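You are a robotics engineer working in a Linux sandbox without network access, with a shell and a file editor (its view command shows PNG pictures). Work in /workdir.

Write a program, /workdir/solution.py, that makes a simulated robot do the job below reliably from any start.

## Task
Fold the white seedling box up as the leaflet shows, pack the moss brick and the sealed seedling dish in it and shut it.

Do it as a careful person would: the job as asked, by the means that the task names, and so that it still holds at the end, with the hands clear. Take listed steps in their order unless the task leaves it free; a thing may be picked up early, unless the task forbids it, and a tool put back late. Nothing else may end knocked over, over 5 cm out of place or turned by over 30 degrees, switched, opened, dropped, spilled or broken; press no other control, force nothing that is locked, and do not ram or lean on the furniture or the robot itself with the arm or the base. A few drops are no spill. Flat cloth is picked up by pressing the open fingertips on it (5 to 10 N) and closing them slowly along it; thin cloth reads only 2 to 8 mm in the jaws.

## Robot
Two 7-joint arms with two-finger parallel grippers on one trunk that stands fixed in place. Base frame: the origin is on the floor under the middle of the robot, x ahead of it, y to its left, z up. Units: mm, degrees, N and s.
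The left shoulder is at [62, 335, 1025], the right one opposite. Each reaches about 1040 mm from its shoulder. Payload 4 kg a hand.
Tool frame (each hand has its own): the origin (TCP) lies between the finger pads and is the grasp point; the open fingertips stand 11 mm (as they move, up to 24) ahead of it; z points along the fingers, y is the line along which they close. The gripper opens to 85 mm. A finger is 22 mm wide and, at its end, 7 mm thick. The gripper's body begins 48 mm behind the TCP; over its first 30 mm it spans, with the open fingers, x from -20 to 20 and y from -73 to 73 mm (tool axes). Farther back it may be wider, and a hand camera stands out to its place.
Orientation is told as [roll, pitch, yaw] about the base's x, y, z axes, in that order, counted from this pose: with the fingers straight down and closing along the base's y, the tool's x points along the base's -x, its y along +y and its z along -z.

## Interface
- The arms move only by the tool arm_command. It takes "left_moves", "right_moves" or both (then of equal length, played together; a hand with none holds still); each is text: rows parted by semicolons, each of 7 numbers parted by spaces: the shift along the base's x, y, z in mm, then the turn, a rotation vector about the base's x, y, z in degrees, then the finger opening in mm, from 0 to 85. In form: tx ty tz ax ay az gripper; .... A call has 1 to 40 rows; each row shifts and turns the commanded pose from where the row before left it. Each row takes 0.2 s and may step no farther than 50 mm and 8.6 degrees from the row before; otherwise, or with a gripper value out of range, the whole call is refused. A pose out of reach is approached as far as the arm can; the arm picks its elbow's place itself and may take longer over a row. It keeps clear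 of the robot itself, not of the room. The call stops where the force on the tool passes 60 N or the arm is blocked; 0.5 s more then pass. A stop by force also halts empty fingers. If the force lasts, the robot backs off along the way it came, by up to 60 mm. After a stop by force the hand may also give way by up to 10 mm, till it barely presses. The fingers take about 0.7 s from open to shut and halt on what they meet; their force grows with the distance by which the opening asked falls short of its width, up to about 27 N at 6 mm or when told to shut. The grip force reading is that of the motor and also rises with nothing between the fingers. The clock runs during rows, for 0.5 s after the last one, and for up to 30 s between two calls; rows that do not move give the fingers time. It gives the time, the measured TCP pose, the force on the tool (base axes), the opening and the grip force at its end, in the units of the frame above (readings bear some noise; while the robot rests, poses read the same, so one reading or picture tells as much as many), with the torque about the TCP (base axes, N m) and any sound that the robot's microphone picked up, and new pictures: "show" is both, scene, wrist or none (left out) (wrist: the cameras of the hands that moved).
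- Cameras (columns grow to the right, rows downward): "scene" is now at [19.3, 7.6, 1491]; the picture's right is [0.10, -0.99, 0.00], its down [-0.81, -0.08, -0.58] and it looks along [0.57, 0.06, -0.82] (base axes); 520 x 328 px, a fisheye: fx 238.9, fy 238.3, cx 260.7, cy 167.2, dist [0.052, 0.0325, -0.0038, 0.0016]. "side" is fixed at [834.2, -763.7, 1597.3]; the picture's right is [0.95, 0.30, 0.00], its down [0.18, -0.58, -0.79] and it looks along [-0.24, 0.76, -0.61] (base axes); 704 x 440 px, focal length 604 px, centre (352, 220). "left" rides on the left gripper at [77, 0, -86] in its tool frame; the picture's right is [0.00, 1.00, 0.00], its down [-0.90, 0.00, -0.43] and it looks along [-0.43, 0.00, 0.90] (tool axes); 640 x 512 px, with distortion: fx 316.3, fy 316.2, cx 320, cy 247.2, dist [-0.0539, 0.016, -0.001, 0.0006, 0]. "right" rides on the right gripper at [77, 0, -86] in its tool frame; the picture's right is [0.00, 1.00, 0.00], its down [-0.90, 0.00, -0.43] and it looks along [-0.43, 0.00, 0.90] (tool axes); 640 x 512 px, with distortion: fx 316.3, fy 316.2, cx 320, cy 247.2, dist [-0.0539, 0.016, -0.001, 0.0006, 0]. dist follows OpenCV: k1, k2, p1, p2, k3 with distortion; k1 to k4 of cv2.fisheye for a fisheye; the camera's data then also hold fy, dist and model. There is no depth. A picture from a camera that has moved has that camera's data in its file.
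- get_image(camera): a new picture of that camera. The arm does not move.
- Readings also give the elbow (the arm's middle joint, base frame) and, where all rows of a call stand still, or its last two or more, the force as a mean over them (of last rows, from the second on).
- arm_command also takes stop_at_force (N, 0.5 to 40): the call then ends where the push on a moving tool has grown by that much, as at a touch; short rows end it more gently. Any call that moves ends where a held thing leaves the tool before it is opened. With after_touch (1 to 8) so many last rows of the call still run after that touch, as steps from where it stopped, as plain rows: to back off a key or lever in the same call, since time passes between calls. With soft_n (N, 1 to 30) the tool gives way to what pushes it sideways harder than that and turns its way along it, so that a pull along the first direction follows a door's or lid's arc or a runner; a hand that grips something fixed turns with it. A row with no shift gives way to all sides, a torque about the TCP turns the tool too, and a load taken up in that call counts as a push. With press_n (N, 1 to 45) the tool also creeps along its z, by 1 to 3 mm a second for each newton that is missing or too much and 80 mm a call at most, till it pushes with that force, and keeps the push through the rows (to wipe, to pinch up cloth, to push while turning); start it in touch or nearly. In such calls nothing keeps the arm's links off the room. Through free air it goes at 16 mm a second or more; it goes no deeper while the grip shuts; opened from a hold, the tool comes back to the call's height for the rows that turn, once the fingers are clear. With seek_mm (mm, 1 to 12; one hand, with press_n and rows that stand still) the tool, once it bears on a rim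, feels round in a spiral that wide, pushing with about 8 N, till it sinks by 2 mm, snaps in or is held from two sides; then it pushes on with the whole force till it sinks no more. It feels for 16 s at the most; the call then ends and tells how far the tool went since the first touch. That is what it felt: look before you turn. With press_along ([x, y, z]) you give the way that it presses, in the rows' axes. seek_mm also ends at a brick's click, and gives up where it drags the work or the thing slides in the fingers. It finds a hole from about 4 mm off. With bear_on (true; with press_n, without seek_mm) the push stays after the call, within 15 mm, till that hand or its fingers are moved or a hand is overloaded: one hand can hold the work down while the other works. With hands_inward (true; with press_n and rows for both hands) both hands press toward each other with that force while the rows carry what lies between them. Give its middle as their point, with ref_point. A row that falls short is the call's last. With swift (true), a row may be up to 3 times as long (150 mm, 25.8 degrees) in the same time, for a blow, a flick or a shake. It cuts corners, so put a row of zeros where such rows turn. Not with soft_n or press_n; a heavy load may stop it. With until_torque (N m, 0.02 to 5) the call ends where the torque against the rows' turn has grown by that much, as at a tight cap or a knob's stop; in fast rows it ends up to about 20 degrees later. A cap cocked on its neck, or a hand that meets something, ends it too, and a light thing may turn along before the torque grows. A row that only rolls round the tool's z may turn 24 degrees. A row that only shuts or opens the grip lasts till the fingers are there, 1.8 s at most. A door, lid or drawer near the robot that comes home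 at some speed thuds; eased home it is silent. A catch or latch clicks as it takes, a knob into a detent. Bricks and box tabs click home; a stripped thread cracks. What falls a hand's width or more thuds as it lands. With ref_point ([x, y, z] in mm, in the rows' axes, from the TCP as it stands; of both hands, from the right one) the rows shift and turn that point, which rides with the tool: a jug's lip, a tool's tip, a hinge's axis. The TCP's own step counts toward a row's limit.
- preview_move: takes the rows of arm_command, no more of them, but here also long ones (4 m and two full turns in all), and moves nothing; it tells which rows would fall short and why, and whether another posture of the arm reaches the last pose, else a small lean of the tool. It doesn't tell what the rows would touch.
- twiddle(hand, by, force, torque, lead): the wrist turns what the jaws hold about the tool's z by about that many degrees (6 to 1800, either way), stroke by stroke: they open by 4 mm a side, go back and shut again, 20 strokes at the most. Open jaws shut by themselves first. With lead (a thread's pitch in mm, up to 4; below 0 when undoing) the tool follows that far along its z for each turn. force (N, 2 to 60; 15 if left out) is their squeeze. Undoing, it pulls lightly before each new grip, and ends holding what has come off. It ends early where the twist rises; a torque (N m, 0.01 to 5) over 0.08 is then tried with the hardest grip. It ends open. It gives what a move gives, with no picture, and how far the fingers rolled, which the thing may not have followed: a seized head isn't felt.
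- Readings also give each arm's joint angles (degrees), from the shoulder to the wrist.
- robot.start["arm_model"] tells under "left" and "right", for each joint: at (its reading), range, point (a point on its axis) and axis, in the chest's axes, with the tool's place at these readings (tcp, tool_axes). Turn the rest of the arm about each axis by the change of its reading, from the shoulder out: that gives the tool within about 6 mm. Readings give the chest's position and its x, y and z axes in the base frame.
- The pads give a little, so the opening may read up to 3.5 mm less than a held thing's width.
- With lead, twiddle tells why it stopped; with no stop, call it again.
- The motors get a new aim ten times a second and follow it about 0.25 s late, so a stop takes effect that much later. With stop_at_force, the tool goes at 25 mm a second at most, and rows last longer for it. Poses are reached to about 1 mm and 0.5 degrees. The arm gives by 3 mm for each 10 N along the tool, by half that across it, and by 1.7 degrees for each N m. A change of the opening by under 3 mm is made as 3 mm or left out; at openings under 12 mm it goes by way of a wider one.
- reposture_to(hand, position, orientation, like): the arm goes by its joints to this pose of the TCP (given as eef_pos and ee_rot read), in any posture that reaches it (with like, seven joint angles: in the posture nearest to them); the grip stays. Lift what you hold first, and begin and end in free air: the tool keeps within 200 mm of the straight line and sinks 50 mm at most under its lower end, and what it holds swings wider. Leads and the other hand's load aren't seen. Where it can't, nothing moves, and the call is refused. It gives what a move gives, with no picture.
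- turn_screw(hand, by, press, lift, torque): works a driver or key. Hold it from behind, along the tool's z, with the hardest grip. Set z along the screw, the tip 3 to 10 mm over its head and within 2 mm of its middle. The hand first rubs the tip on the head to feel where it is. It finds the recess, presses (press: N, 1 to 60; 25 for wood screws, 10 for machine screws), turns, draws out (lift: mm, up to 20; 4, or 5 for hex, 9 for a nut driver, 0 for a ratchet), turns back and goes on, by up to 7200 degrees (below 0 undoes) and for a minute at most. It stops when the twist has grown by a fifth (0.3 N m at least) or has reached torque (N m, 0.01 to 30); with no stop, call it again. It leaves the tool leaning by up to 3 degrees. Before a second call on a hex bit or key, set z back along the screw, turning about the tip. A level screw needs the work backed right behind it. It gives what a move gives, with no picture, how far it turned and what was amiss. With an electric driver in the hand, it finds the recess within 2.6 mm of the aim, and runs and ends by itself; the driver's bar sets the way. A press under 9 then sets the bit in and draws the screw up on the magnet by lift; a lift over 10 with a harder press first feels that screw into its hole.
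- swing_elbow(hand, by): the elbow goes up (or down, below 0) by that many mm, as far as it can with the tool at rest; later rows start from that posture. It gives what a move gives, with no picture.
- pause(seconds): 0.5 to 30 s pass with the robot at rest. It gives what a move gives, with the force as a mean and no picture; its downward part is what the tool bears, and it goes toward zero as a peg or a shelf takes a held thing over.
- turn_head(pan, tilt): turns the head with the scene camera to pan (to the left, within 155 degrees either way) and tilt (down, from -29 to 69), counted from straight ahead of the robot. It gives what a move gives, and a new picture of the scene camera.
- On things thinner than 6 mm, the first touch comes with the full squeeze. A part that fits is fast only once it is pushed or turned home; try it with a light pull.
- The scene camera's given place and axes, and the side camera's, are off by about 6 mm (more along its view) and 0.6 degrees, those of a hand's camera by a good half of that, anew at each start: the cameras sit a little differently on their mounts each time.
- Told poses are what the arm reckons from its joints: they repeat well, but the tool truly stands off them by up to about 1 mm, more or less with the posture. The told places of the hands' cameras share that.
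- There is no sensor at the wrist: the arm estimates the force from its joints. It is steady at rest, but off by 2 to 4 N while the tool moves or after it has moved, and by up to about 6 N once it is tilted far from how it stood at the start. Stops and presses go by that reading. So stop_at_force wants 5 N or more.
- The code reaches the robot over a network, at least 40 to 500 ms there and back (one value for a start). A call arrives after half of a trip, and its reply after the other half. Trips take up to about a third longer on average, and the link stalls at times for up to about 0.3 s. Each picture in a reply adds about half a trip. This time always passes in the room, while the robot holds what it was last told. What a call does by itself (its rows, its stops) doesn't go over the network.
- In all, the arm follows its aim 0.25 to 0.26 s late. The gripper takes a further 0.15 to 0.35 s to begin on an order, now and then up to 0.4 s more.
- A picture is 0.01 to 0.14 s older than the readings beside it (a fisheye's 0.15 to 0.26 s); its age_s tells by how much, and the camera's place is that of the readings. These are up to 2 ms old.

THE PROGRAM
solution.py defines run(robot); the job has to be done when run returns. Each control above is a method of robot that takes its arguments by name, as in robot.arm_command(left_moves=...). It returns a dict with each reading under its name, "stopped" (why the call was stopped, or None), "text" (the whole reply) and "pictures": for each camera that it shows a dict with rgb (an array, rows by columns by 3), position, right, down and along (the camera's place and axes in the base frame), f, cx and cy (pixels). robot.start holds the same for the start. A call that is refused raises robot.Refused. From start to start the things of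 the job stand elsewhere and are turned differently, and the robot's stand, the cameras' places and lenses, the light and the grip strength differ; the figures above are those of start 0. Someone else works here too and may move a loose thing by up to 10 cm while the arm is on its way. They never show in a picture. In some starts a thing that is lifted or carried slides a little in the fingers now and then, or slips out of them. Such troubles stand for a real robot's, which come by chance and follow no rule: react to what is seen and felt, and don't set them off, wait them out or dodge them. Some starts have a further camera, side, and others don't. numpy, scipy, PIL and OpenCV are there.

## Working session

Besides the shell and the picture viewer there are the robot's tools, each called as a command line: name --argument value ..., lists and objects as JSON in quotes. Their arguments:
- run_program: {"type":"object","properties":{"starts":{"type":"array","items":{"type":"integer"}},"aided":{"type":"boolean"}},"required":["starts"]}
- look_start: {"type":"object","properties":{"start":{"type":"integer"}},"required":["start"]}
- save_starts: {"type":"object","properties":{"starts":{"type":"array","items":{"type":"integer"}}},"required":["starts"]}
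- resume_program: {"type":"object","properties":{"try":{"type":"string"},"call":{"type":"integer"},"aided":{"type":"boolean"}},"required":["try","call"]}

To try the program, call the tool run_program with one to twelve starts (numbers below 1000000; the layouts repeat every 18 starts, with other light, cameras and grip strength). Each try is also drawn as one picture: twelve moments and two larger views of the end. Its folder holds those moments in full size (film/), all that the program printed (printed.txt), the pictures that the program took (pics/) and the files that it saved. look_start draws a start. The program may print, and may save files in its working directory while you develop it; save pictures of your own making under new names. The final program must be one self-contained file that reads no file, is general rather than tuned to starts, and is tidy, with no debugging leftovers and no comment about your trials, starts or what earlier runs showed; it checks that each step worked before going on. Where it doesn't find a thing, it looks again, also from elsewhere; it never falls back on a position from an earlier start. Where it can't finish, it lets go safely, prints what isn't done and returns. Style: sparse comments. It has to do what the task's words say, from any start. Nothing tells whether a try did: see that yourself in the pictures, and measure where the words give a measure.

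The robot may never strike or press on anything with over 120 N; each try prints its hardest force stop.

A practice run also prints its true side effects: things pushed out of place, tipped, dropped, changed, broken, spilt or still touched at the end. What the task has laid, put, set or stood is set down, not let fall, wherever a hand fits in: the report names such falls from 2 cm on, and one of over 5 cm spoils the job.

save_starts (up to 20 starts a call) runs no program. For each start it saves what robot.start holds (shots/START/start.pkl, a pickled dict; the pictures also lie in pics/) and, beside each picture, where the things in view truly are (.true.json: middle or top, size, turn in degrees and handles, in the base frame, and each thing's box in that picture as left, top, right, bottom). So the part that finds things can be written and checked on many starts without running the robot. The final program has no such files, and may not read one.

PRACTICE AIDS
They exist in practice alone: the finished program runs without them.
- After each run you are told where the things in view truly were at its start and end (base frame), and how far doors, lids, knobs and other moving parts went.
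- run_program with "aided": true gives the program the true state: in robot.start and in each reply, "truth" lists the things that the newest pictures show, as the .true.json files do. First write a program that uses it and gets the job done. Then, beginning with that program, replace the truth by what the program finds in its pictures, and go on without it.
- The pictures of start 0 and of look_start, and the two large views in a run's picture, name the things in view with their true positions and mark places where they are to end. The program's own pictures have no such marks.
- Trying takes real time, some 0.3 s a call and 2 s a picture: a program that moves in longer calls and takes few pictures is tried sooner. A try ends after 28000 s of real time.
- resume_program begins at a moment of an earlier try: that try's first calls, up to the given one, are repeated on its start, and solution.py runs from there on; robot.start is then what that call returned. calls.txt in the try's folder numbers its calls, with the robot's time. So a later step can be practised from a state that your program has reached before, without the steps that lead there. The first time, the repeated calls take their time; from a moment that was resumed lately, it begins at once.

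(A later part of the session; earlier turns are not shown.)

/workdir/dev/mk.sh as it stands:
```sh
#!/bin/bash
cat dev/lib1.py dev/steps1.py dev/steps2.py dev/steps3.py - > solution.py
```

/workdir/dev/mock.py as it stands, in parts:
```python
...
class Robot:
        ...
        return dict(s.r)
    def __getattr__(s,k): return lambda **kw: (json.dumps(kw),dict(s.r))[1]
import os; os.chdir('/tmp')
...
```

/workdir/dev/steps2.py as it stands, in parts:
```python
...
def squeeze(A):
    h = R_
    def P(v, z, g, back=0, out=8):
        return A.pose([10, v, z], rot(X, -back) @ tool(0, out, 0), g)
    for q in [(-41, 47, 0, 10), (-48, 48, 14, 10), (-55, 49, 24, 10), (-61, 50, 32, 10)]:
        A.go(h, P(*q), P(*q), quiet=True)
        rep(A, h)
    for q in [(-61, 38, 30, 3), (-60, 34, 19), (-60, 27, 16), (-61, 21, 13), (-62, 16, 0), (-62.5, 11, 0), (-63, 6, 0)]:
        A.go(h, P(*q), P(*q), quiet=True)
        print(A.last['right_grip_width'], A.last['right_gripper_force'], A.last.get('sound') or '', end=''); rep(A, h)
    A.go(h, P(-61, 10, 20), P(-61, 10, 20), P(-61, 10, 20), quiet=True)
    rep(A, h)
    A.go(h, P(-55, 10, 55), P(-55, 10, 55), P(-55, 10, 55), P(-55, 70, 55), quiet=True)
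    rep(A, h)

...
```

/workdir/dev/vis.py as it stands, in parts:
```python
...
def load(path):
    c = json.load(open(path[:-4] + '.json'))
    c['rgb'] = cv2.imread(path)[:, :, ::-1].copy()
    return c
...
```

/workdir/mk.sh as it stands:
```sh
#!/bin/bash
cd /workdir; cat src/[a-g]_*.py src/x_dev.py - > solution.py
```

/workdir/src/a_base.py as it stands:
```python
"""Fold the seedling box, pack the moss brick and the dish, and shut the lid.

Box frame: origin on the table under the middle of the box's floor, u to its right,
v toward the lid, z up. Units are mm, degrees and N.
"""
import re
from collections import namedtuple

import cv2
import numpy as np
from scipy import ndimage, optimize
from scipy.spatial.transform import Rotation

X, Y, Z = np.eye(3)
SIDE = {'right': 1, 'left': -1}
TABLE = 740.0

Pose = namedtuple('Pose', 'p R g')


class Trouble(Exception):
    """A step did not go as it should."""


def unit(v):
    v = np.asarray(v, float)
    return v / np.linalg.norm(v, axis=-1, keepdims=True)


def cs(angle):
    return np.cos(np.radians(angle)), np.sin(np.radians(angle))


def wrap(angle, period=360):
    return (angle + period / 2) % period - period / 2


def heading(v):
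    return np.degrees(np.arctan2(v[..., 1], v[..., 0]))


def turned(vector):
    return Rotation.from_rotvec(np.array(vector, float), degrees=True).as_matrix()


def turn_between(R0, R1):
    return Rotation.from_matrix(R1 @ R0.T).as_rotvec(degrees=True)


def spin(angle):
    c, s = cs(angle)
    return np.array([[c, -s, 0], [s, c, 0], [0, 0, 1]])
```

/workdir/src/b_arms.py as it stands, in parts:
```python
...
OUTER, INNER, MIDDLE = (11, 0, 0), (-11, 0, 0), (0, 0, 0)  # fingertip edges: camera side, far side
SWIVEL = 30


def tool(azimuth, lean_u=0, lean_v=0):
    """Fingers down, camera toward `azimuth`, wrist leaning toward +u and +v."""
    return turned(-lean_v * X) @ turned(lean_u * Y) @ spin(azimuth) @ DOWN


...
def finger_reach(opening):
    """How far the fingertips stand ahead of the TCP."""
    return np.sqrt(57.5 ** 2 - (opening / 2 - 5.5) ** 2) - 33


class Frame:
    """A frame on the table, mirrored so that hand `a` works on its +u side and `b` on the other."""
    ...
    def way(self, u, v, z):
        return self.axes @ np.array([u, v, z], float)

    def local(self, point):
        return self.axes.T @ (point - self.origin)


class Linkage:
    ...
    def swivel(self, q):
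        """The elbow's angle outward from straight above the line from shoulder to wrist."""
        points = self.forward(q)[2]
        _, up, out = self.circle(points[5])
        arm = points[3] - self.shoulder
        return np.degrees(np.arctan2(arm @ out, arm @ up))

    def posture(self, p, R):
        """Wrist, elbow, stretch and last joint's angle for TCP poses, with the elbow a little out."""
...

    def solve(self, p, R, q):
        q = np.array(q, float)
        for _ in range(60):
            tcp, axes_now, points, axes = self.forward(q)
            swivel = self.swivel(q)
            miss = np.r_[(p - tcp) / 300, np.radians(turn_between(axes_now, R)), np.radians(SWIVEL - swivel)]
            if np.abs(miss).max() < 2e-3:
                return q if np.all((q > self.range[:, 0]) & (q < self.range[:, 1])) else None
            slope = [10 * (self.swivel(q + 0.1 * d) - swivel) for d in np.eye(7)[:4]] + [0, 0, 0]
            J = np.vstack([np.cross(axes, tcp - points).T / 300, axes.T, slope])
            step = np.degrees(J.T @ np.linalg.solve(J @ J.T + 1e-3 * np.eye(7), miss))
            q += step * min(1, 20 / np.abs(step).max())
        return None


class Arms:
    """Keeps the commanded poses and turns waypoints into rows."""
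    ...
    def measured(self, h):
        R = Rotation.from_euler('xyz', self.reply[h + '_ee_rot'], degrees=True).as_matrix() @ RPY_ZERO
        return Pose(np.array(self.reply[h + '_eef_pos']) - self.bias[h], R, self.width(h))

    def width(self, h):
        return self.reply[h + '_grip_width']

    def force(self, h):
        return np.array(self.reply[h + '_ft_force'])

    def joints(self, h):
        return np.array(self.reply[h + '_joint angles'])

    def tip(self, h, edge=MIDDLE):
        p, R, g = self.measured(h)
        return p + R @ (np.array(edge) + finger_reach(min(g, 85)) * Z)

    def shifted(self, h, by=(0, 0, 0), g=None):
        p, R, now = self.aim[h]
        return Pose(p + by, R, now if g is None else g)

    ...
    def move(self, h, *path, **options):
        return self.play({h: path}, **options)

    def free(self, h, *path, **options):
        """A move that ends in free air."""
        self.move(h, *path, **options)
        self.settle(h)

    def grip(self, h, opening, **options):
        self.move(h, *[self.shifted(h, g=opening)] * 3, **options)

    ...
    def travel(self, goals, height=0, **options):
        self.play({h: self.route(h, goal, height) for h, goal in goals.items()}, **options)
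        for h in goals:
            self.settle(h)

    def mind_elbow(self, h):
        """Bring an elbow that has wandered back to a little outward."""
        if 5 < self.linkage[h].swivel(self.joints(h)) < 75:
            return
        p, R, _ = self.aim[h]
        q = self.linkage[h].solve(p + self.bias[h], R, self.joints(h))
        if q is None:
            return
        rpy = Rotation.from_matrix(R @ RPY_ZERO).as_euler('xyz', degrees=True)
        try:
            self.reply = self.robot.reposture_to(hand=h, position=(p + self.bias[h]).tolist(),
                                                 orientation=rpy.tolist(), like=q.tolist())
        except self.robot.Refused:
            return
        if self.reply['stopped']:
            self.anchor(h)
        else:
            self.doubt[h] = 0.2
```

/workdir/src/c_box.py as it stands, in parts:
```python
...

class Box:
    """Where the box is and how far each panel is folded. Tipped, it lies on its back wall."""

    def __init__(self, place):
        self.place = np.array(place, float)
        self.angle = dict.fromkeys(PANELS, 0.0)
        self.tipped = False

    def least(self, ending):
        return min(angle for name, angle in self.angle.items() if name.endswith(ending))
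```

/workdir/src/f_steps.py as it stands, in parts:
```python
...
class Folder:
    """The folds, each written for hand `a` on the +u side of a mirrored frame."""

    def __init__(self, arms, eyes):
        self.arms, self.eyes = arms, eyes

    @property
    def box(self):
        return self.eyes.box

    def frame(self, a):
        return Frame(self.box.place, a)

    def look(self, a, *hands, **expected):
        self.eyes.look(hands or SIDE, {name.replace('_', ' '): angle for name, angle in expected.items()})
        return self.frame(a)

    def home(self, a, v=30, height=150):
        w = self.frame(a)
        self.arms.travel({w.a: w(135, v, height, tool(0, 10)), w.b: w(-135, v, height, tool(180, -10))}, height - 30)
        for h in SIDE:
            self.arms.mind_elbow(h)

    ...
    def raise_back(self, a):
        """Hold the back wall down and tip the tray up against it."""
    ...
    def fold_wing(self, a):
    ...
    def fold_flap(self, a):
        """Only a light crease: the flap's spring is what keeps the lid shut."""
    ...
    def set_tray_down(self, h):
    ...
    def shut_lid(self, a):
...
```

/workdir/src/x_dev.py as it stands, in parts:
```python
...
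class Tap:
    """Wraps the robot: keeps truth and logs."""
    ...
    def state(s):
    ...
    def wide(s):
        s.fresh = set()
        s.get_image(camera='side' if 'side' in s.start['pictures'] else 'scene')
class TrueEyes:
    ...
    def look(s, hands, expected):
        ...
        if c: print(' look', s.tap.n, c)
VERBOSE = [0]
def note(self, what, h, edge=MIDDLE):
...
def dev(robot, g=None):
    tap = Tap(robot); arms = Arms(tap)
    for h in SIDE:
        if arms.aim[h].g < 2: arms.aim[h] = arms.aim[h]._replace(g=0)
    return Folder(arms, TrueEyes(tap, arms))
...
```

```bash
cd /workdir && python3 - <<'E'
import re
s=open('src/b_arms.py').read()
s=s.replace('''    def solve(self, p, R, q):''','''    def strain(self, p, R):
        """How awkward TCP poses are: 0 is easy, from about 1 on the arm is near a limit."""
        wrist, _, stretch, roll = self.posture(p, R)
        return (excess(stretch, 675, 45) + excess(np.abs(roll), 135, 30) + excess(-stretch, -340, 60)
                + excess(-wrist[..., 0], -260, 70) + excess(self.side * wrist[..., 1], 150, 120))

    def solve(self, p, R, q):''')
open('src/b_arms.py','w').write(s)
s=open('src/a_base.py').read()
s=s.replace('''def heading(v):''','''def excess(value, limit, scale):
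    return (np.maximum(value - limit, 0) / scale) ** 2


def heading(v):''')
open('src/a_base.py','w').write(s)
s=open('src/c_box.py').read()
s=s.replace('''class Box:''','''Item = namedtuple('Item', 'name length width slot')
BRICK, DISH = Item('moss brick', 75, 48, -33), Item('seedling dish', 54, 54, 42)
ITEM_HEIGHT = 17


class Box:''')
open('src/c_box.py','w').write(s)
E
cat > src/f_zpack.py <<'E'


# ---------------------------------------------------------------- packing

class Packer:
    def __init__(self, arms, eyes):
        self.arms, self.eyes = arms, eyes

    @staticmethod
    def grasp(item, xy, azimuth, lean, rise=0):
        """The pose with the ends of the pads on the item, whose foot is `rise` over the table."""
        R = spin(azimuth) @ tool(0, lean)
        pads = np.array([xy[0], xy[1], TABLE + rise + 11 + abs(lean) / 12])
        return Pose(pads - (finger_reach(item.width) - 6) * R[:, 2], R, item.width + 22)

    def slot(self, item):
        place = self.eyes.box.place
        return place[:2] + (spin(place[2]) @ [item.slot, 2, 0])[:2]

    def choose(self, item, spot):
        """The hand, its azimuths at the item and in the tray, and its lean."""
        best, yaw = (np.inf,), self.eyes.box.place[2]
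        for h in SIDE:
            strain = self.arms.linkage[h].strain
            for lean in (0, 10, -10, 20, -20, 30, -30):
                cost, there = min((strain(*self.grasp(item, self.slot(item), az, lean)[:2]), az) for az in (yaw, yaw + 180))
                for here in spot[2] + np.arange(0, 360, 180 if item is BRICK else 15):
                    p, R, _ = self.grasp(item, spot, here, lean)
                    total = (cost + max(strain(p, R), strain(p + 90 * Z, R)) + (lean / 30) ** 2 + 0.2 * (lean > 0)
                             + 0.1 * abs(wrap(there - here)) / 90 + self.crowding(item, spot, here))
                    best = min(best, (total, h, here, there, lean))
        return best[1:]

    def crowding(self, item, spot, azimuth):
        return 0

    def park(self, h):
        self.arms.travel({h: Pose(np.array([400, -SIDE[h] * 430, TABLE + 260]), tool(SIDE[h] * -90), 0)}, 170)

    def carry(self, item):
        arms, eyes = self.arms, self.eyes
        spot = eyes.spots[item]
        h, here, there, lean = self.choose(item, spot)
        print(item.name, h, here, there, lean)
        self.park('left' if h == 'right' else 'right')
        arms.travel({h: self.grasp(item, spot, here, lean, 90)}, 170)
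        arms.mind_elbow(h)
        seen = eyes.find(item, h)
        if item is BRICK:
            here += wrap(seen[2] - here, 180)
        at = self.grasp(item, seen, here, lean)
        arms.free(h, at._replace(p=at.p + 90 * Z), at._replace(p=at.p + 25 * Z))
        if arms.move(h, at, stop_at_force=10):
            raise Trouble('a finger has come down on something')
        arms.grip(h, item.width - 7)
        print(' grip', arms.width(h), arms.reply[h + '_gripper_force'])
        if abs(arms.width(h) - item.width + 1) > 4:
            raise Trouble('the %s is not in the hand' % item.name)
        g, box, goal = arms.aim[h].g, Frame(eyes.box.place), self.slot(item)
        u, v, _ = box.local(at.p)
        gate = box.origin + box.way(np.sign(u) * 165, 0, 0) if v > -60 and abs(u) > 120 else None
        stops = [(seen[:2], 30), *([(gate[:2], 45)] if gate is not None else []), (goal, 58)]
        roll = [arms.linkage[h].posture(*self.grasp(item, xy, az, lean)[:2])[3] for xy, az in ((seen, here), (goal, there))]
        turn = SIDE[h] * (roll[1] - roll[0])
        turn += wrap(there - here - turn)
        path = [self.grasp(item, stops[0][0], here, lean, 30)]
        for k, ((a, za), (b, zb)) in enumerate(zip(stops, stops[1:])):
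            for t in (0.25, 0.5, 0.75, 1):
                share = (k + t) / (len(stops) - 1)
                path.append(self.grasp(item, a + (b - a) * t, here + turn * share, lean, min(58, za + (zb - za) * 2.5 * t)))
        path.append(self.grasp(item, goal, there, lean, 14))
        arms.move(h, *[q._replace(g=g) for q in path], step=25, carrying=True)
        print(' carried', arms.width(h), arms.force(h))
        print(' touch', arms.move(h, self.grasp(item, goal, there, lean, -1)._replace(g=g), stop_at_force=6, carrying=True), arms.tip(h)[2] - TABLE)
        arms.grip(h, item.width + 10)
        arms.free(h, arms.shifted(h, 110 * Z))
        print(' in box', box.local(np.r_[eyes.find(item, h)[:2], 0])[:2])
E
python3 - <<'E'
s=open('/workdir/src/x_dev.py').read()
s=s.replace('''VERBOSE = [0]''','''    @property
    def spots(s):
        if not {'moss brick', 'sealed seedling dish'} <= set(s.tap.T): s.tap.wide()
        return {i: np.array([*s.tap.T[k]['centre'][:2], s.tap.T[k]['yaw']]) for i, k in ((BRICK, 'moss brick'), (DISH, 'sealed seedling dish'))}
    def find(s, item, h):
        s.look([h], {})
        return s.spots[item]
VERBOSE = [0]''')
open('/workdir/src/x_dev.py','w').write(s)
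E
./mk.sh <<'E'

def run(robot):
    F = dev(robot); A = F.arms
    F.raise_back('right')
    F.home('right', 150, 170)
    F.fold_wing('right'); F.fold_wing('left'); F.fold_flap('right')
    F.set_tray_down('right')
    P = Packer(A, F.eyes)
    P.carry(BRICK); P.carry(DISH)
    F.home('right', 0, 190)
    VERBOSE[0] = 2
    F.shut_lid('right')
E
python3 dev/mock.py 13 | tail -30
```

```text
  mock: left stretch 721 roll -34 [583. 151. 855.]
 look 3 @478,129,-78 
  mock: left stretch 721 roll -34 [583. 151. 855.]
  mock: left stretch 725 roll -34 [583. 151. 882.]
  mock: right stretch 738 roll -110 [683.  29. 864.]
  mock: right stretch 727 roll -114 [681.  40. 762.]
  mock: right stretch 733 roll -113 [679.  50. 789.]
  mock: right stretch 727 roll -114 [683.  31. 790.]
  mock: right stretch 749 roll -115 [669.  97. 765.]
  mock: right stretch 720 roll -111 [683.  32. 852.]
  mock: right stretch 723 roll -110 [661. 132. 856.]
  mock: right stretch 723 roll -110 [661. 132. 856.]
  mock: right stretch 724 roll -110 [661. 132. 858.]
  mock: left stretch 733 roll -25 [713. 197. 784.]
  mock: left stretch 768 roll -23 [753. 206. 852.]
moss brick right 27.0 102.0 -10
 grip 41.0 0.0Traceback (most recent call last):
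  File "/workdir/dev/mock.py", line 29, in <module>
    M['run'](Robot())
    ~~~~~~~~^^^^^^^^^
  File "/workdir/solution.py", line 900, in run
    P.carry(BRICK); P.carry(DISH)
    ~~~~~~~^^^^^^^
  File "/workdir/solution.py", line 790, in carry
    raise Trouble('the %s is not in the hand' % item.name)
<run_path>.Trouble: the moss brick is not in the hand
```

```bash
cd /workdir && python3 - <<'E'
import pickle,cv2,numpy as np
def recs(f):
    with open(f,'rb') as f:
        while True:
            try: yield pickle.load(f)
            except EOFError: return
import glob
print(glob.glob('runs/*/looks.pkl'))
R=list(recs('runs/064_start13/looks.pkl'))
ims=[cv2.imdecode(p['rgb'],1)[:,:,::-1] for r in R for p in r['pics'].values()]
print(len(ims))
ims=[cv2.imread('shots/13/pics/000_right.png')]+ims
cv2.imwrite('tmp/a.png',np.vstack([np.hstack(ims[:2]),np.hstack(ims[-2:])]))
E
```

```text
['runs/064_start13/looks.pkl', 'runs/063_start13/looks.pkl', 'runs/062_start13/looks.pkl', 'runs/061_start13/looks.pkl', 'runs/060_start13/looks.pkl', 'runs/058_start13/looks.pkl']
5
```

View /workdir/tmp/a.png

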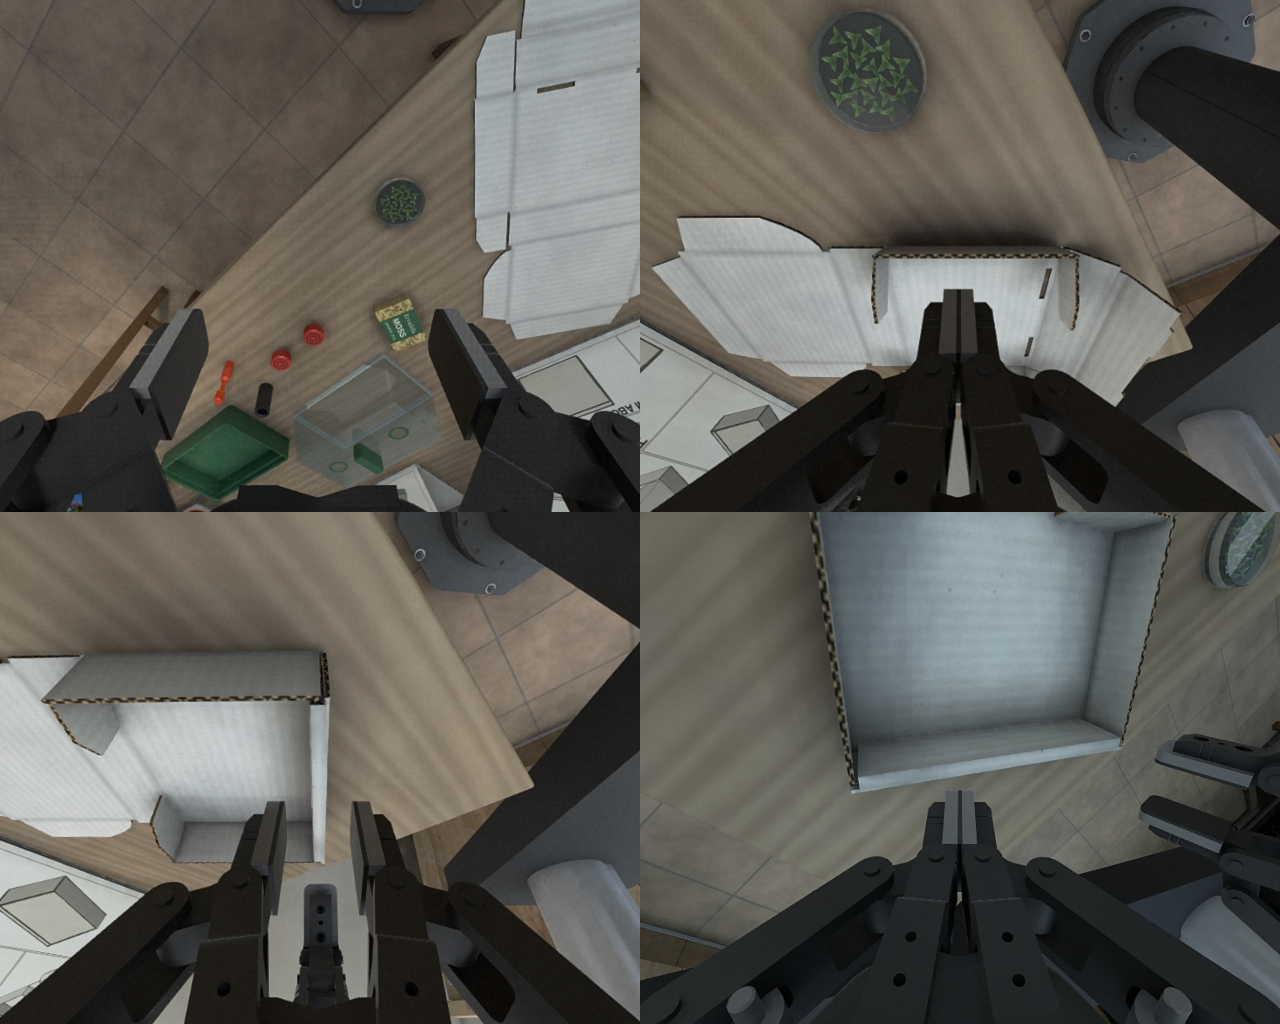

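```bash
cd /workdir && python3 - <<'E'
s=open('src/b_arms.py').read()
s=s.replace('''    def mind_elbow(self, h):''','''    def park(self, *hands):
        poses = {h: Frame((420, 0, -90), h)(430, 0, 300, tool(30, 20), 85) for h in hands}
        self.travel(poses, 200)
        for h in hands:
            self.mind_elbow(h)

    def viewpoint(self, h, target, azimuth, distance):
        """An easy pose from which the hand's camera sees the target clear of the fingers."""
        leans = np.array([(u, v) for u in range(-40, 41, 10) for v in range(-40, 41, 10)])
        R = np.array([tool(azimuth, *lean) for lean in leans])
        p = target - R @ (CAMERA + distance * unit([-0.3, 0, 1]))
        best = np.argmin(self.linkage[h].strain(p, R) + (leans ** 2).sum(1) / 2500)
        return Pose(p[best], R[best], 85)

    def mind_elbow(self, h):''')
s=s.replace("SWIVEL = 30\n","CAMERA = np.array([77, 0, -86])\nSWIVEL = 30\n")
open('src/b_arms.py','w').write(s)
s=open('src/f_zpack.py').read()
i=s.index("    def park(self, h):"); j=s.index("    def carry(")
s=s[:i]+s[j:]
s=s.replace("self.park(","arms.park(")
open('src/f_zpack.py','w').write(s)
E
./mk.sh <<'E'

def run(robot):
    tap = Tap(robot); A = Arms(tap); out = []
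    def snap(c):
        r = tap.get_image(camera=c); p = r['pictures'][c]
        out.append(dict(p, name=c, rgb=cv2.imencode('.png', p['rgb'])[1] if 'rgb' in p else None, hands={h: tuple(A.measured(h)) for h in SIDE}, elbows={h: r[h + '_elbow'] for h in SIDE}, things={k: t for k, t in tap.T.items() if 'now' not in t}))
    A.park(*SIDE)
    tap.turn_head(pan=0, tilt=55)
    for c in ('scene', 'left', 'right'): snap(c)
    pl = tap.state()[0]
    target = np.r_[pl[:2], TABLE] + spin(pl[2]) @ (40 * Y)
    for h in SIDE:
        for az, d in ((-70, 420), (20, 320), (110, 320)):
            A.travel({h: A.viewpoint(h, target, SIDE[h] * az, d)}, 150)
            snap(h)
        A.park(h)
    pickle.dump(out, open('survey.pkl', 'wb'))
    print(A.reply['clock'], [round(A.linkage[h].swivel(A.joints(h))) for h in SIDE])
E
sed -i 's/return lambda \*\*kw: (json.dumps(kw),dict(s.r))\[1\]/return lambda **kw: (json.dumps(kw),dict(s.r))[1]/' dev/mock.py
for n in 1 2 11 16 4; do echo $n; python3 dev/mock.py $n 2>&1| tail -5; done
```

```text
1
37.7 [45, 12]
2
38.50000000000001 [-10, -2]
11
38.5 [3, -18]
16
37.7 [-21, -6]
4
38.50000000000001 [-34, 4]
```

run_program --starts '[19,20,22,23,24,7,27,29,12,33,16,35]' --aided true

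```text
start 19: the program crashed; ended at 12 s after 4 calls; force stops 0; side effects: none; picture: runs/065_start19/film.png
truly, at the start (base frame, mm): white seedling box middle [604.0, 85.0, 741.0], turned 77.0 degrees; moss brick middle [793.0, -36.0, 748.0], turned -151.0 degrees; white seedling box inside top [602.0, 86.0, 743.0], turned 77.0 degrees; sealed seedling dish middle [669.0, -187.0, 748.0], turned -65.0 degrees; white seedling box right lid wing middle [457.0, 218.0, 741.0], turned to 0.0 degrees (shut 90.0, open 0.0); white seedling box lid middle [438.0, 122.0, 741.0], turned to -0.0 degrees (shut 90.0, open 0.0); white seedling box lid flap middle [363.0, 139.0, 741.0], turned to 0.0 degrees (shut 90.0, open 0.0); white seedling box back wall middle [518.0, 104.0, 741.0], turned to -0.0 degrees (shut 90.0, open 0.0); white seedling box right back ear middle [542.0, 209.0, 741.0], turned to 0.0 degrees (shut 90.0, open 0.0); white seedling box left lid wing middle [415.0, 28.0, 741.0], turned to 0.0 degrees (shut 90.0, open 0.0); white seedling box left back ear middle [496.0, 0.0, 741.0], turned to 0.0 degrees (shut 90.0, open 0.0); white seedling box right side middle [627.0, 190.0, 741.0], turned to 0.0 degrees (shut 90.0, open 0.0); white seedling box left side middle [580.0, -19.0, 741.0], turned to 0.0 degrees (shut 90.0, open 0.0); white seedling box front wall middle [689.0, 66.0, 741.0], turned to -0.0 degrees (shut 90.0, open 0.0); white seedling box right front ear middle [714.0, 170.0, 741.0], turned to -0.0 degrees (shut 90.0, open 0.0); red vent plug middle [764.0, -205.0, 750.0], turned 135.0 degrees
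truly, at the end (base frame, mm): white seedling box middle [604.0, 85.0, 741.0], turned 77.0 degrees; moss brick middle [793.0, -36.0, 748.0], turned -151.0 degrees; white seedling box inside top [602.0, 86.0, 743.0], turned 77.0 degrees; sealed seedling dish middle [669.0, -187.0, 748.0], turned -65.0 degrees; white seedling box right lid wing middle [457.0, 218.0, 741.0], turned to 0.0 degrees (shut 90.0, open 0.0); white seedling box right back ear middle [542.0, 209.0, 741.0], turned to 0.0 degrees (shut 90.0, open 0.0); white seedling box lid flap middle [363.0, 139.0, 741.0], turned to 0.0 degrees (shut 90.0, open 0.0); white seedling box lid middle [438.0, 122.0, 741.0], turned to -0.0 degrees (shut 90.0, open 0.0); white seedling box right side middle [627.0, 190.0, 741.0], turned to 0.0 degrees (shut 90.0, open 0.0)
truly, parts that move: white seedling box right lid wing turns from 90 (shut) to 0 (open) degrees: 0 at the start, 0 to 0 on the way, 0 at the end; white seedling box lid turns from 90 (shut) to 0 (open) degrees: -0 at the start, -0 to -0 on the way, -0 at the end; white seedling box lid flap turns from 90 (shut) to 0 (open) degrees: 0 at the start, 0 to 0 on the way, 0 at the end; white seedling box back wall turns from 90 (shut) to 0 (open) degrees: -0 at the start, -0 to -0 on the way, -0 at the end; white seedling box right back ear turns from 90 (shut) to 0 (open) degrees: 0 at the start, 0 to 0 on the way, 0 at the end; white seedling box left lid wing turns from 90 (shut) to 0 (open) degrees: 0 at the start, 0 to 0 on the way, 0 at the end; white seedling box left back ear turns from 90 (shut) to 0 (open) degrees: 0 at the start, 0 to 0 on the way, 0 at the end; white seedling box right side turns from 90 (shut) to 0 (open) degrees: 0 at the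 start, 0 to 0 on the way, 0 at the end
Traceback (most recent call last):
  File "solution.py", line 912, in run
    for c in ('scene', 'left', 'right'): snap(c)
                                         ~~~~^^^
  File "solution.py", line 909, in snap
    out.append(dict(p, name=c, rgb=cv2.imencode('.png', p['rgb'])[1] if 'rgb' in p else None, hands={h: tuple(A.measured(h)) for h in SIDE}, elbows={h: r[h + '_elbow'] for h in SIDE}, things={k: t for k, t in tap.T.items() if 'now' not in t}))
                                                                                                                                                        ~^^^^^^^^^^^^^^
KeyError: 'right_elbow'

start 20: the program crashed; ended at 16 s after 4 calls; force stops 0; side effects: none; picture: runs/065_start20/film.png
truly, at the start (base frame, mm): white seedling box middle [450.0, -210.0, 741.0], turned -100.0 degrees; moss brick middle [593.0, -421.0, 748.0], turned 22.0 degrees; white seedling box inside top [452.0, -211.0, 743.0], turned -100.0 degrees; sealed seedling dish middle [388.0, -416.0, 748.0], turned 162.0 degrees; black gauge tube middle [425.0, -670.0, 762.0], turned 90.0 degrees; orange float middle [355.0, -670.0, 773.0], turned 90.0 degrees; clear dome middle [555.0, -590.0, 790.0], turned -90.0 degrees; red vent plug middle [395.0, -600.0, 750.0], turned 90.0 degrees; red vent plug middle [395.0, -535.0, 750.0], turned 90.0 degrees; white seedling box left front ear middle [380.0, -90.0, 741.0], turned to -0.0 degrees (shut 90.0, open 0.0); white seedling box left side middle [468.0, -105.0, 741.0], turned to 0.0 degrees (shut 90.0, open 0.0); white seedling box wall top middle [340.0, -192.0, 741.0], turned to -0.0 degrees (shut 90.0, open 0.0); white seedling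 box front wall middle [364.0, -196.0, 741.0], turned to -0.0 degrees (shut 90.0, open 0.0); white seedling box inner wall middle [317.0, -188.0, 741.0], turned to 0.0 degrees (shut 90.0, open 0.0); green water tray middle [475.0, -840.0, 757.0], turned -90.0 degrees; white seedling box left back ear middle [553.0, -120.0, 741.0], turned to 0.0 degrees (shut 90.0, open 0.0)
truly, at the end (base frame, mm): white seedling box middle [450.0, -210.0, 741.0], turned -100.0 degrees; moss brick middle [593.0, -421.0, 748.0], turned 22.0 degrees; white seedling box inside top [452.0, -211.0, 743.0], turned -100.0 degrees; sealed seedling dish middle [388.0, -416.0, 748.0], turned 162.0 degrees; red vent plug middle [395.0, -535.0, 750.0], turned 90.0 degrees; white seedling box right side middle [432.0, -316.0, 741.0], turned to 0.0 degrees (shut 90.0, open 0.0); clear dome middle [555.0, -590.0, 790.0], turned -90.0 degrees; white seedling box right back ear middle [517.0, -330.0, 741.0], turned to 0.0 degrees (shut 90.0, open 0.0); red vent plug middle [395.0, -600.0, 750.0], turned 90.0 degrees; white seedling box right front ear middle [344.0, -301.0, 741.0], turned to -0.0 degrees (shut 90.0, open 0.0); white seedling box right lid wing middle [603.0, -335.0, 741.0], turned to 0.0 degrees (shut 90.0, open 0.0); black gauge tube middle [425.0, -670.0, 762.0], turned 90.0 degrees; orange float middle [355.0, -670.0, 773.0], turned 90.0 degrees; white seedling box back wall middle [536.0, -225.0, 741.0], turned to -0.0 degrees (shut 90.0, open 0.0); white seedling box front wall middle [364.0, -196.0, 741.0], turned to -0.0 degrees (shut 90.0, open 0.0); white seedling box wall top middle [340.0, -192.0, 741.0], turned to -0.0 degrees (shut 90.0, open 0.0)
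truly, parts that move: white seedling box left front ear turns from 90 (shut) to 0 (open) degrees: -0 at the start, -0 to -0 on the way, -0 at the end; white seedling box left side turns from 90 (shut) to 0 (open) degrees: 0 at the start, 0 to 0 on the way, 0 at the end; white seedling box wall top turns from 90 (shut) to 0 (open) degrees: -0 at the start, -0 to -0 on the way, -0 at the end; white seedling box front wall turns from 90 (shut) to 0 (open) degrees: -0 at the start, -0 to -0 on the way, -0 at the end; white seedling box inner wall turns from 90 (shut) to 0 (open) degrees: 0 at the start, 0 to 0 on the way, 0 at the end; white seedling box left back ear turns from 90 (shut) to 0 (open) degrees: 0 at the start, 0 to 0 on the way, 0 at the end; white seedling box right side turns from 90 (shut) to 0 (open) degrees: 0 at the start, 0 to 0 on the way, 0 at the end; white seedling box right back ear turns from 90 (shut) to 0 (open) degrees: 0 at the start, 0 to 0 on the way, 0 at the end
Traceback (most recent call last):
  File "solution.py", line 912, in run
    for c in ('scene', 'left', 'right'): snap(c)
                                         ~~~~^^^
  File "solution.py", line 909, in snap
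    out.append(dict(p, name=c, rgb=cv2.imencode('.png', p['rgb'])[1] if 'rgb' in p else None, hands={h: tuple(A.measured(h)) for h in SIDE}, elbows={h: r[h + '_elbow'] for h in SIDE}, things={k: t for k, t in tap.T.items() if 'now' not in t}))
                                                                                                                                                        ~^^^^^^^^^^^^^^
KeyError: 'right_elbow'

start 22: the program crashed; ended at 18 s after 5 calls; force stops 0; side effects: none; picture: runs/065_start22/film.png
truly, at the start (base frame, mm): white seedling box middle [535.0, -4.0, 741.0], turned -8.0 degrees; moss brick middle [497.0, -197.0, 748.0], turned -144.0 degrees; white seedling box inside top [536.0, -2.0, 743.0], turned -8.0 degrees; sealed seedling dish middle [643.0, -217.0, 748.0], turned 85.0 degrees; white seedling box lid middle [559.0, 164.0, 741.0], turned to -0.0 degrees (shut 90.0, open 0.0); white seedling box back wall middle [547.0, 83.0, 741.0], turned to -0.0 degrees (shut 90.0, open 0.0); white seedling box left lid wing middle [463.0, 180.0, 741.0], turned to 0.0 degrees (shut 90.0, open 0.0); white seedling box left back ear middle [441.0, 97.0, 741.0], turned to 0.0 degrees (shut 90.0, open 0.0); white seedling box lid flap middle [569.0, 241.0, 741.0], turned to 0.0 degrees (shut 90.0, open 0.0); white seedling box right lid wing middle [655.0, 153.0, 741.0], turned to 0.0 degrees (shut 90.0, open 0.0); white seedling box right back ear middle [653.0, 67.0, 741.0], turned to 0.0 degrees (shut 90.0, open 0.0); white seedling box left side middle [429.0, 11.0, 741.0], turned to 0.0 degrees (shut 90.0, open 0.0); white seedling box right side middle [641.0, -18.0, 741.0], turned to 0.0 degrees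 (shut 90.0, open 0.0); box leaflet middle [779.0, 263.0, 873.0], turned -47.0 degrees; white seedling box front wall middle [523.0, -90.0, 741.0], turned to -0.0 degrees (shut 90.0, open 0.0); white seedling box left front ear middle [417.0, -77.0, 741.0], turned to -0.0 degrees (shut 90.0, open 0.0)
truly, at the end (base frame, mm): white seedling box middle [535.0, -4.0, 741.0], turned -8.0 degrees; moss brick middle [497.0, -197.0, 748.0], turned -144.0 degrees; white seedling box inside top [536.0, -2.0, 743.0], turned -8.0 degrees; sealed seedling dish middle [643.0, -217.0, 748.0], turned 85.0 degrees; white seedling box lid flap middle [569.0, 241.0, 741.0], turned to 0.0 degrees (shut 90.0, open 0.0); white seedling box left lid wing middle [463.0, 180.0, 741.0], turned to 0.0 degrees (shut 90.0, open 0.0); white seedling box lid middle [559.0, 164.0, 741.0], turned to -0.0 degrees (shut 90.0, open 0.0); red vent plug middle [693.0, -276.0, 750.0], turned 135.0 degrees; white seedling box inner wall middle [517.0, -137.0, 741.0], turned to 0.0 degrees (shut 90.0, open 0.0)
truly, parts that move: white seedling box lid turns from 90 (shut) to 0 (open) degrees: -0 at the start, -0 to -0 on the way, -0 at the end; white seedling box back wall turns from 90 (shut) to 0 (open) degrees: -0 at the start, -0 to -0 on the way, -0 at the end; white seedling box left lid wing turns from 90 (shut) to 0 (open) degrees: 0 at the start, 0 to 0 on the way, 0 at the end; white seedling box left back ear turns from 90 (shut) to 0 (open) degrees: 0 at the start, 0 to 0 on the way, 0 at the end; white seedling box lid flap turns from 90 (shut) to 0 (open) degrees: 0 at the start, 0 to 0 on the way, 0 at the end; white seedling box right lid wing turns from 90 (shut) to 0 (open)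 degrees: 0 at the start, 0 to 0 on the way, 0 at the end; white seedling box right back ear turns from 90 (shut) to 0 (open) degrees: 0 at the start, 0 to 0 on the way, 0 at the end; white seedling box left side turns from 90 (shut) to 0 (open) degrees: 0 at the start, 0 to 0 on the way, 0 at the end
Traceback (most recent call last):
  File "solution.py", line 912, in run
    for c in ('scene', 'left', 'right'): snap(c)
                                         ~~~~^^^
  File "solution.py", line 909, in snap
    out.append(dict(p, name=c, rgb=cv2.imencode('.png', p['rgb'])[1] if 'rgb' in p else None, hands={h: tuple(A.measured(h)) for h in SIDE}, elbows={h: r[h + '_elbow'] for h in SIDE}, things={k: t for k, t in tap.T.items() if 'now' not in t}))
                                                                                                                                                        ~^^^^^^^^^^^^^^
KeyError: 'right_elbow'

start 23: the program crashed; ended at 14 s after 4 calls; force stops 0; side effects: none; picture: runs/065_start23/film.png
truly, at the start (base frame, mm): white seedling box middle [435.0, -34.0, 741.0], turned -76.0 degrees; moss brick middle [709.0, -110.0, 748.0], turned -62.0 degrees; white seedling box inside top [436.0, -34.0, 743.0], turned -76.0 degrees; sealed seedling dish middle [599.0, -234.0, 748.0], turned -164.0 degrees; white seedling box left back ear middle [493.0, 90.0, 741.0], turned to 0.0 degrees (shut 90.0, open 0.0); white seedling box left side middle [409.0, 70.0, 741.0], turned to 0.0 degrees (shut 90.0, open 0.0); white seedling box right side middle [460.0, -138.0, 741.0], turned to 0.0 degrees (shut 90.0, open 0.0); white seedling box right front ear middle [374.0, -159.0, 741.0], turned to -0.0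 degrees (shut 90.0, open 0.0); white seedling box right back ear middle [544.0, -117.0, 741.0], turned to 0.0 degrees (shut 90.0, open 0.0); white seedling box left lid wing middle [578.0, 102.0, 741.0], turned to 0.0 degrees (shut 90.0, open 0.0); white seedling box left front ear middle [322.0, 48.0, 741.0], turned to -0.0 degrees (shut 90.0, open 0.0); white seedling box back wall middle [519.0, -13.0, 741.0], turned to -0.0 degrees (shut 90.0, open 0.0); red vent plug middle [693.0, -276.0, 750.0], turned 135.0 degrees; white seedling box lid middle [599.0, 7.0, 741.0], turned to -0.0 degrees (shut 90.0, open 0.0); white seedling box front wall middle [350.0, -55.0, 741.0], turned to -0.0 degrees (shut 90.0, open 0.0); white seedling box right lid wing middle [625.0, -87.0, 741.0], turned to 0.0 degrees (shut 90.0, open 0.0)
truly, at the end (base frame, mm): white seedling box middle [435.0, -34.0, 741.0], turned -76.0 degrees; moss brick middle [709.0, -110.0, 748.0], turned -62.0 degrees; white seedling box inside top [436.0, -34.0, 743.0], turned -76.0 degrees; sealed seedling dish middle [599.0, -234.0, 748.0], turned -164.0 degrees; white seedling box right front ear middle [374.0, -159.0, 741.0], turned to -0.0 degrees (shut 90.0, open 0.0); white seedling box right side middle [460.0, -138.0, 741.0], turned to 0.0 degrees (shut 90.0, open 0.0); red vent plug middle [693.0, -276.0, 750.0], turned 135.0 degrees; orange float middle [760.0, -400.0, 773.0], turned 135.0 degrees
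truly, parts that move: white seedling box left back ear turns from 90 (shut) to 0 (open) degrees: 0 at the start, 0 to 0 on the way, 0 at the end; white seedling box left side turns from 90 (shut) to 0 (open) degrees: 0 at the start, 0 to 0 on the way, 0 at the end; white seedling box right side turns from 90 (shut) to 0 (open) degrees: 0 at the start, 0 to 0 on the way, 0 at the end; white seedling box right front ear turns from 90 (shut) to 0 (open) degrees: -0 at the start, -0 to -0 on the way, -0 at the end; white seedling box right back ear turns from 90 (shut) to 0 (open) degrees: 0 at the start, 0 to 0 on the way, 0 at the end; white seedling box left lid wing turns from 90 (shut) to 0 (open) degrees: 0 at the start, 0 to 0 on the way, 0 at the end; white seedling box left front ear turns from 90 (shut) to 0 (open) degrees: -0 at the start, -0 to -0 on the way, -0 at the end; white seedling box back wall turns from 90 (shut) to 0 (open) degrees: -0 at the start, -0 to -0 on the way, -0 at the end
Traceback (most recent call last):
  File "solution.py", line 912, in run
    for c in ('scene', 'left', 'right'): snap(c)
                                         ~~~~^^^
  File "solution.py", line 909, in snap
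    out.append(dict(p, name=c, rgb=cv2.imencode('.png', p['rgb'])[1] if 'rgb' in p else None, hands={h: tuple(A.measured(h)) for h in SIDE}, elbows={h: r[h + '_elbow'] for h in SIDE}, things={k: t for k, t in tap.T.items() if 'now' not in t}))
                                                                                                                                                        ~^^^^^^^^^^^^^^
KeyError: 'right_elbow'

start 24: the program crashed; ended at 17 s after 5 calls; force stops 0; side effects: none; picture: runs/065_start24/film.png
truly, at the start (base frame, mm): white seedling box middle [493.0, 127.0, 741.0], turned 106.0 degrees; moss brick middle [702.0, -97.0, 748.0], turned 62.0 degrees; white seedling box inside top [491.0, 127.0, 743.0], turned 106.0 degrees; sealed seedling dish middle [393.0, -163.0, 748.0], turned -93.0 degrees; white seedling box right side middle [463.0, 230.0, 741.0], turned to 0.0 degrees (shut 90.0, open 0.0); white seedling box right front ear middle [549.0, 255.0, 741.0], turned to -0.0 degrees (shut 90.0, open 0.0); white seedling box right back ear middle [380.0, 206.0, 741.0], turned to 0.0 degrees (shut 90.0, open 0.0); white seedling box front wall middle [577.0, 152.0, 741.0], turned to -0.0 degrees (shut 90.0, open 0.0); white seedling box wall top middle [600.0, 158.0, 741.0], turned to -0.0 degrees (shut 90.0, open 0.0); white seedling box inner wall middle [622.0, 165.0, 741.0], turned to 0.0 degrees (shut 90.0, open 0.0); white seedling box back wall middle [409.0, 103.0, 741.0], turned to -0.0 degrees (shut 90.0, open 0.0); red vent plug middle [445.0, -335.0, 750.0], turned 90.0 degrees; clear dome middle [605.0, -390.0, 790.0], turned -90.0 degrees; white seedling box right lid wing middle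 [301.0, 173.0, 741.0], turned to 0.0 degrees (shut 90.0, open 0.0); white seedling box left side middle [523.0, 24.0, 741.0], turned to 0.0 degrees (shut 90.0, open 0.0); white seedling box left back ear middle [439.0, 1.0, 741.0], turned to 0.0 degrees (shut 90.0, open 0.0)
truly, at the end (base frame, mm): white seedling box middle [493.0, 127.0, 741.0], turned 106.0 degrees; moss brick middle [702.0, -97.0, 748.0], turned 62.0 degrees; white seedling box inside top [491.0, 127.0, 743.0], turned 106.0 degrees; sealed seedling dish middle [393.0, -163.0, 748.0], turned -93.0 degrees; orange float middle [405.0, -470.0, 773.0], turned 90.0 degrees; black gauge tube middle [475.0, -470.0, 762.0], turned 90.0 degrees; red vent plug middle [445.0, -400.0, 750.0], turned 90.0 degrees; red vent plug middle [445.0, -335.0, 750.0], turned 90.0 degrees; clear dome middle [605.0, -390.0, 790.0], turned -90.0 degrees; white seedling box right side middle [463.0, 230.0, 741.0], turned to 0.0 degrees (shut 90.0, open 0.0); green water tray middle [525.0, -640.0, 757.0], turned -90.0 degrees; white seedling box right front ear middle [549.0, 255.0, 741.0], turned to -0.0 degrees (shut 90.0, open 0.0); white seedling box right back ear middle [380.0, 206.0, 741.0], turned to 0.0 degrees (shut 90.0, open 0.0); white seedling box right lid wing middle [301.0, 173.0, 741.0], turned to 0.0 degrees (shut 90.0, open 0.0); white seedling box front wall middle [577.0, 152.0, 741.0], turned to -0.0 degrees (shut 90.0, open 0.0)
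truly, parts that move: white seedling box right side turns from 90 (shut) to 0 (open) degrees: 0 at the start, 0 to 0 on the way, 0 at the end; white seedling box right front ear turns from 90 (shut) to 0 (open) degrees: -0 at the start, -0 to -0 on the way, -0 at the end; white seedling box right back ear turns from 90 (shut) to 0 (open) degrees: 0 at the start, 0 to 0 on the way, 0 at the end; white seedling box front wall turns from 90 (shut) to 0 (open) degrees: -0 at the start, -0 to -0 on the way, -0 at the end; white seedling box wall top turns from 90 (shut) to 0 (open) degrees: -0 at the start, -0 to -0 on the way, -0 at the end; white seedling box inner wall turns from 90 (shut) to 0 (open) degrees: 0 at the start, 0 to 0 on the way, 0 at the end; white seedling box back wall turns from 90 (shut) to 0 (open) degrees: -0 at the start, -0 to -0 on the way, -0 at the end; white seedling box right lid wing turns from 90 (shut) to 0 (open) degrees: 0 at the start, 0 to 0 on the way, 0 at the end
Traceback (most recent call last):
  File "solution.py", line 912, in run
    for c in ('scene', 'left', 'right'): snap(c)
                                         ~~~~^^^
  File "solution.py", line 909, in snap
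    out.append(dict(p, name=c, rgb=cv2.imencode('.png', p['rgb'])[1] if 'rgb' in p else None, hands={h: tuple(A.measured(h)) for h in SIDE}, elbows={h: r[h + '_elbow'] for h in SIDE}, things={k: t for k, t in tap.T.items() if 'now' not in t}))
                                                                                                                                                        ~^^^^^^^^^^^^^^
KeyError: 'right_elbow'

start 7: the program crashed; ended at 18 s after 5 calls; force stops 0; side effects: none; picture: runs/065_start7/film.png
truly, at the start (base frame, mm): white seedling box middle [413.0, 76.0, 741.0], turned -58.0 degrees; moss brick middle [501.0, -96.0, 748.0], turned -133.0 degrees; white seedling box inside top [414.0, 77.0, 743.0], turned -58.0 degrees; sealed seedling dish middle [567.0, -169.0, 748.0], turned -145.0 degrees; white seedling box left lid wing middle [507.0, 250.0, 741.0], turned to 0.0 degrees (shut 90.0, open 0.0); white seedling box lid middle [556.0, 166.0, 741.0], turned to -0.0 degrees (shut 90.0, open 0.0); white seedling box left back ear middle [430.0, 213.0, 741.0], turned to 0.0 degrees (shut 90.0, open 0.0); white seedling box back wall middle [487.0, 123.0, 741.0], turned to -0.0 degrees (shut 90.0, open 0.0); white seedling box lid flap middle [622.0, 207.0, 741.0], turned to 0.0 degrees (shut 90.0, open 0.0); white seedling box left side middle [356.0, 167.0, 741.0], turned to 0.0 degrees (shut 90.0, open 0.0); white seedling box right lid wing middle [610.0, 85.0, 741.0], turned to 0.0 degrees (shut 90.0, open 0.0); white seedling box right back ear middle [543.0, 32.0, 741.0], turned to 0.0 degrees (shut 90.0, open 0.0); box leaflet middle [754.0, 353.0, 873.0], turned -47.0 degrees; red vent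 plug middle [693.0, -205.0, 750.0], turned 135.0 degrees; white seedling box right front ear middle [394.0, -62.0, 741.0], turned to -0.0 degrees (shut 90.0, open 0.0); white seedling box right side middle [470.0, -15.0, 741.0], turned to 0.0 degrees (shut 90.0, open 0.0)
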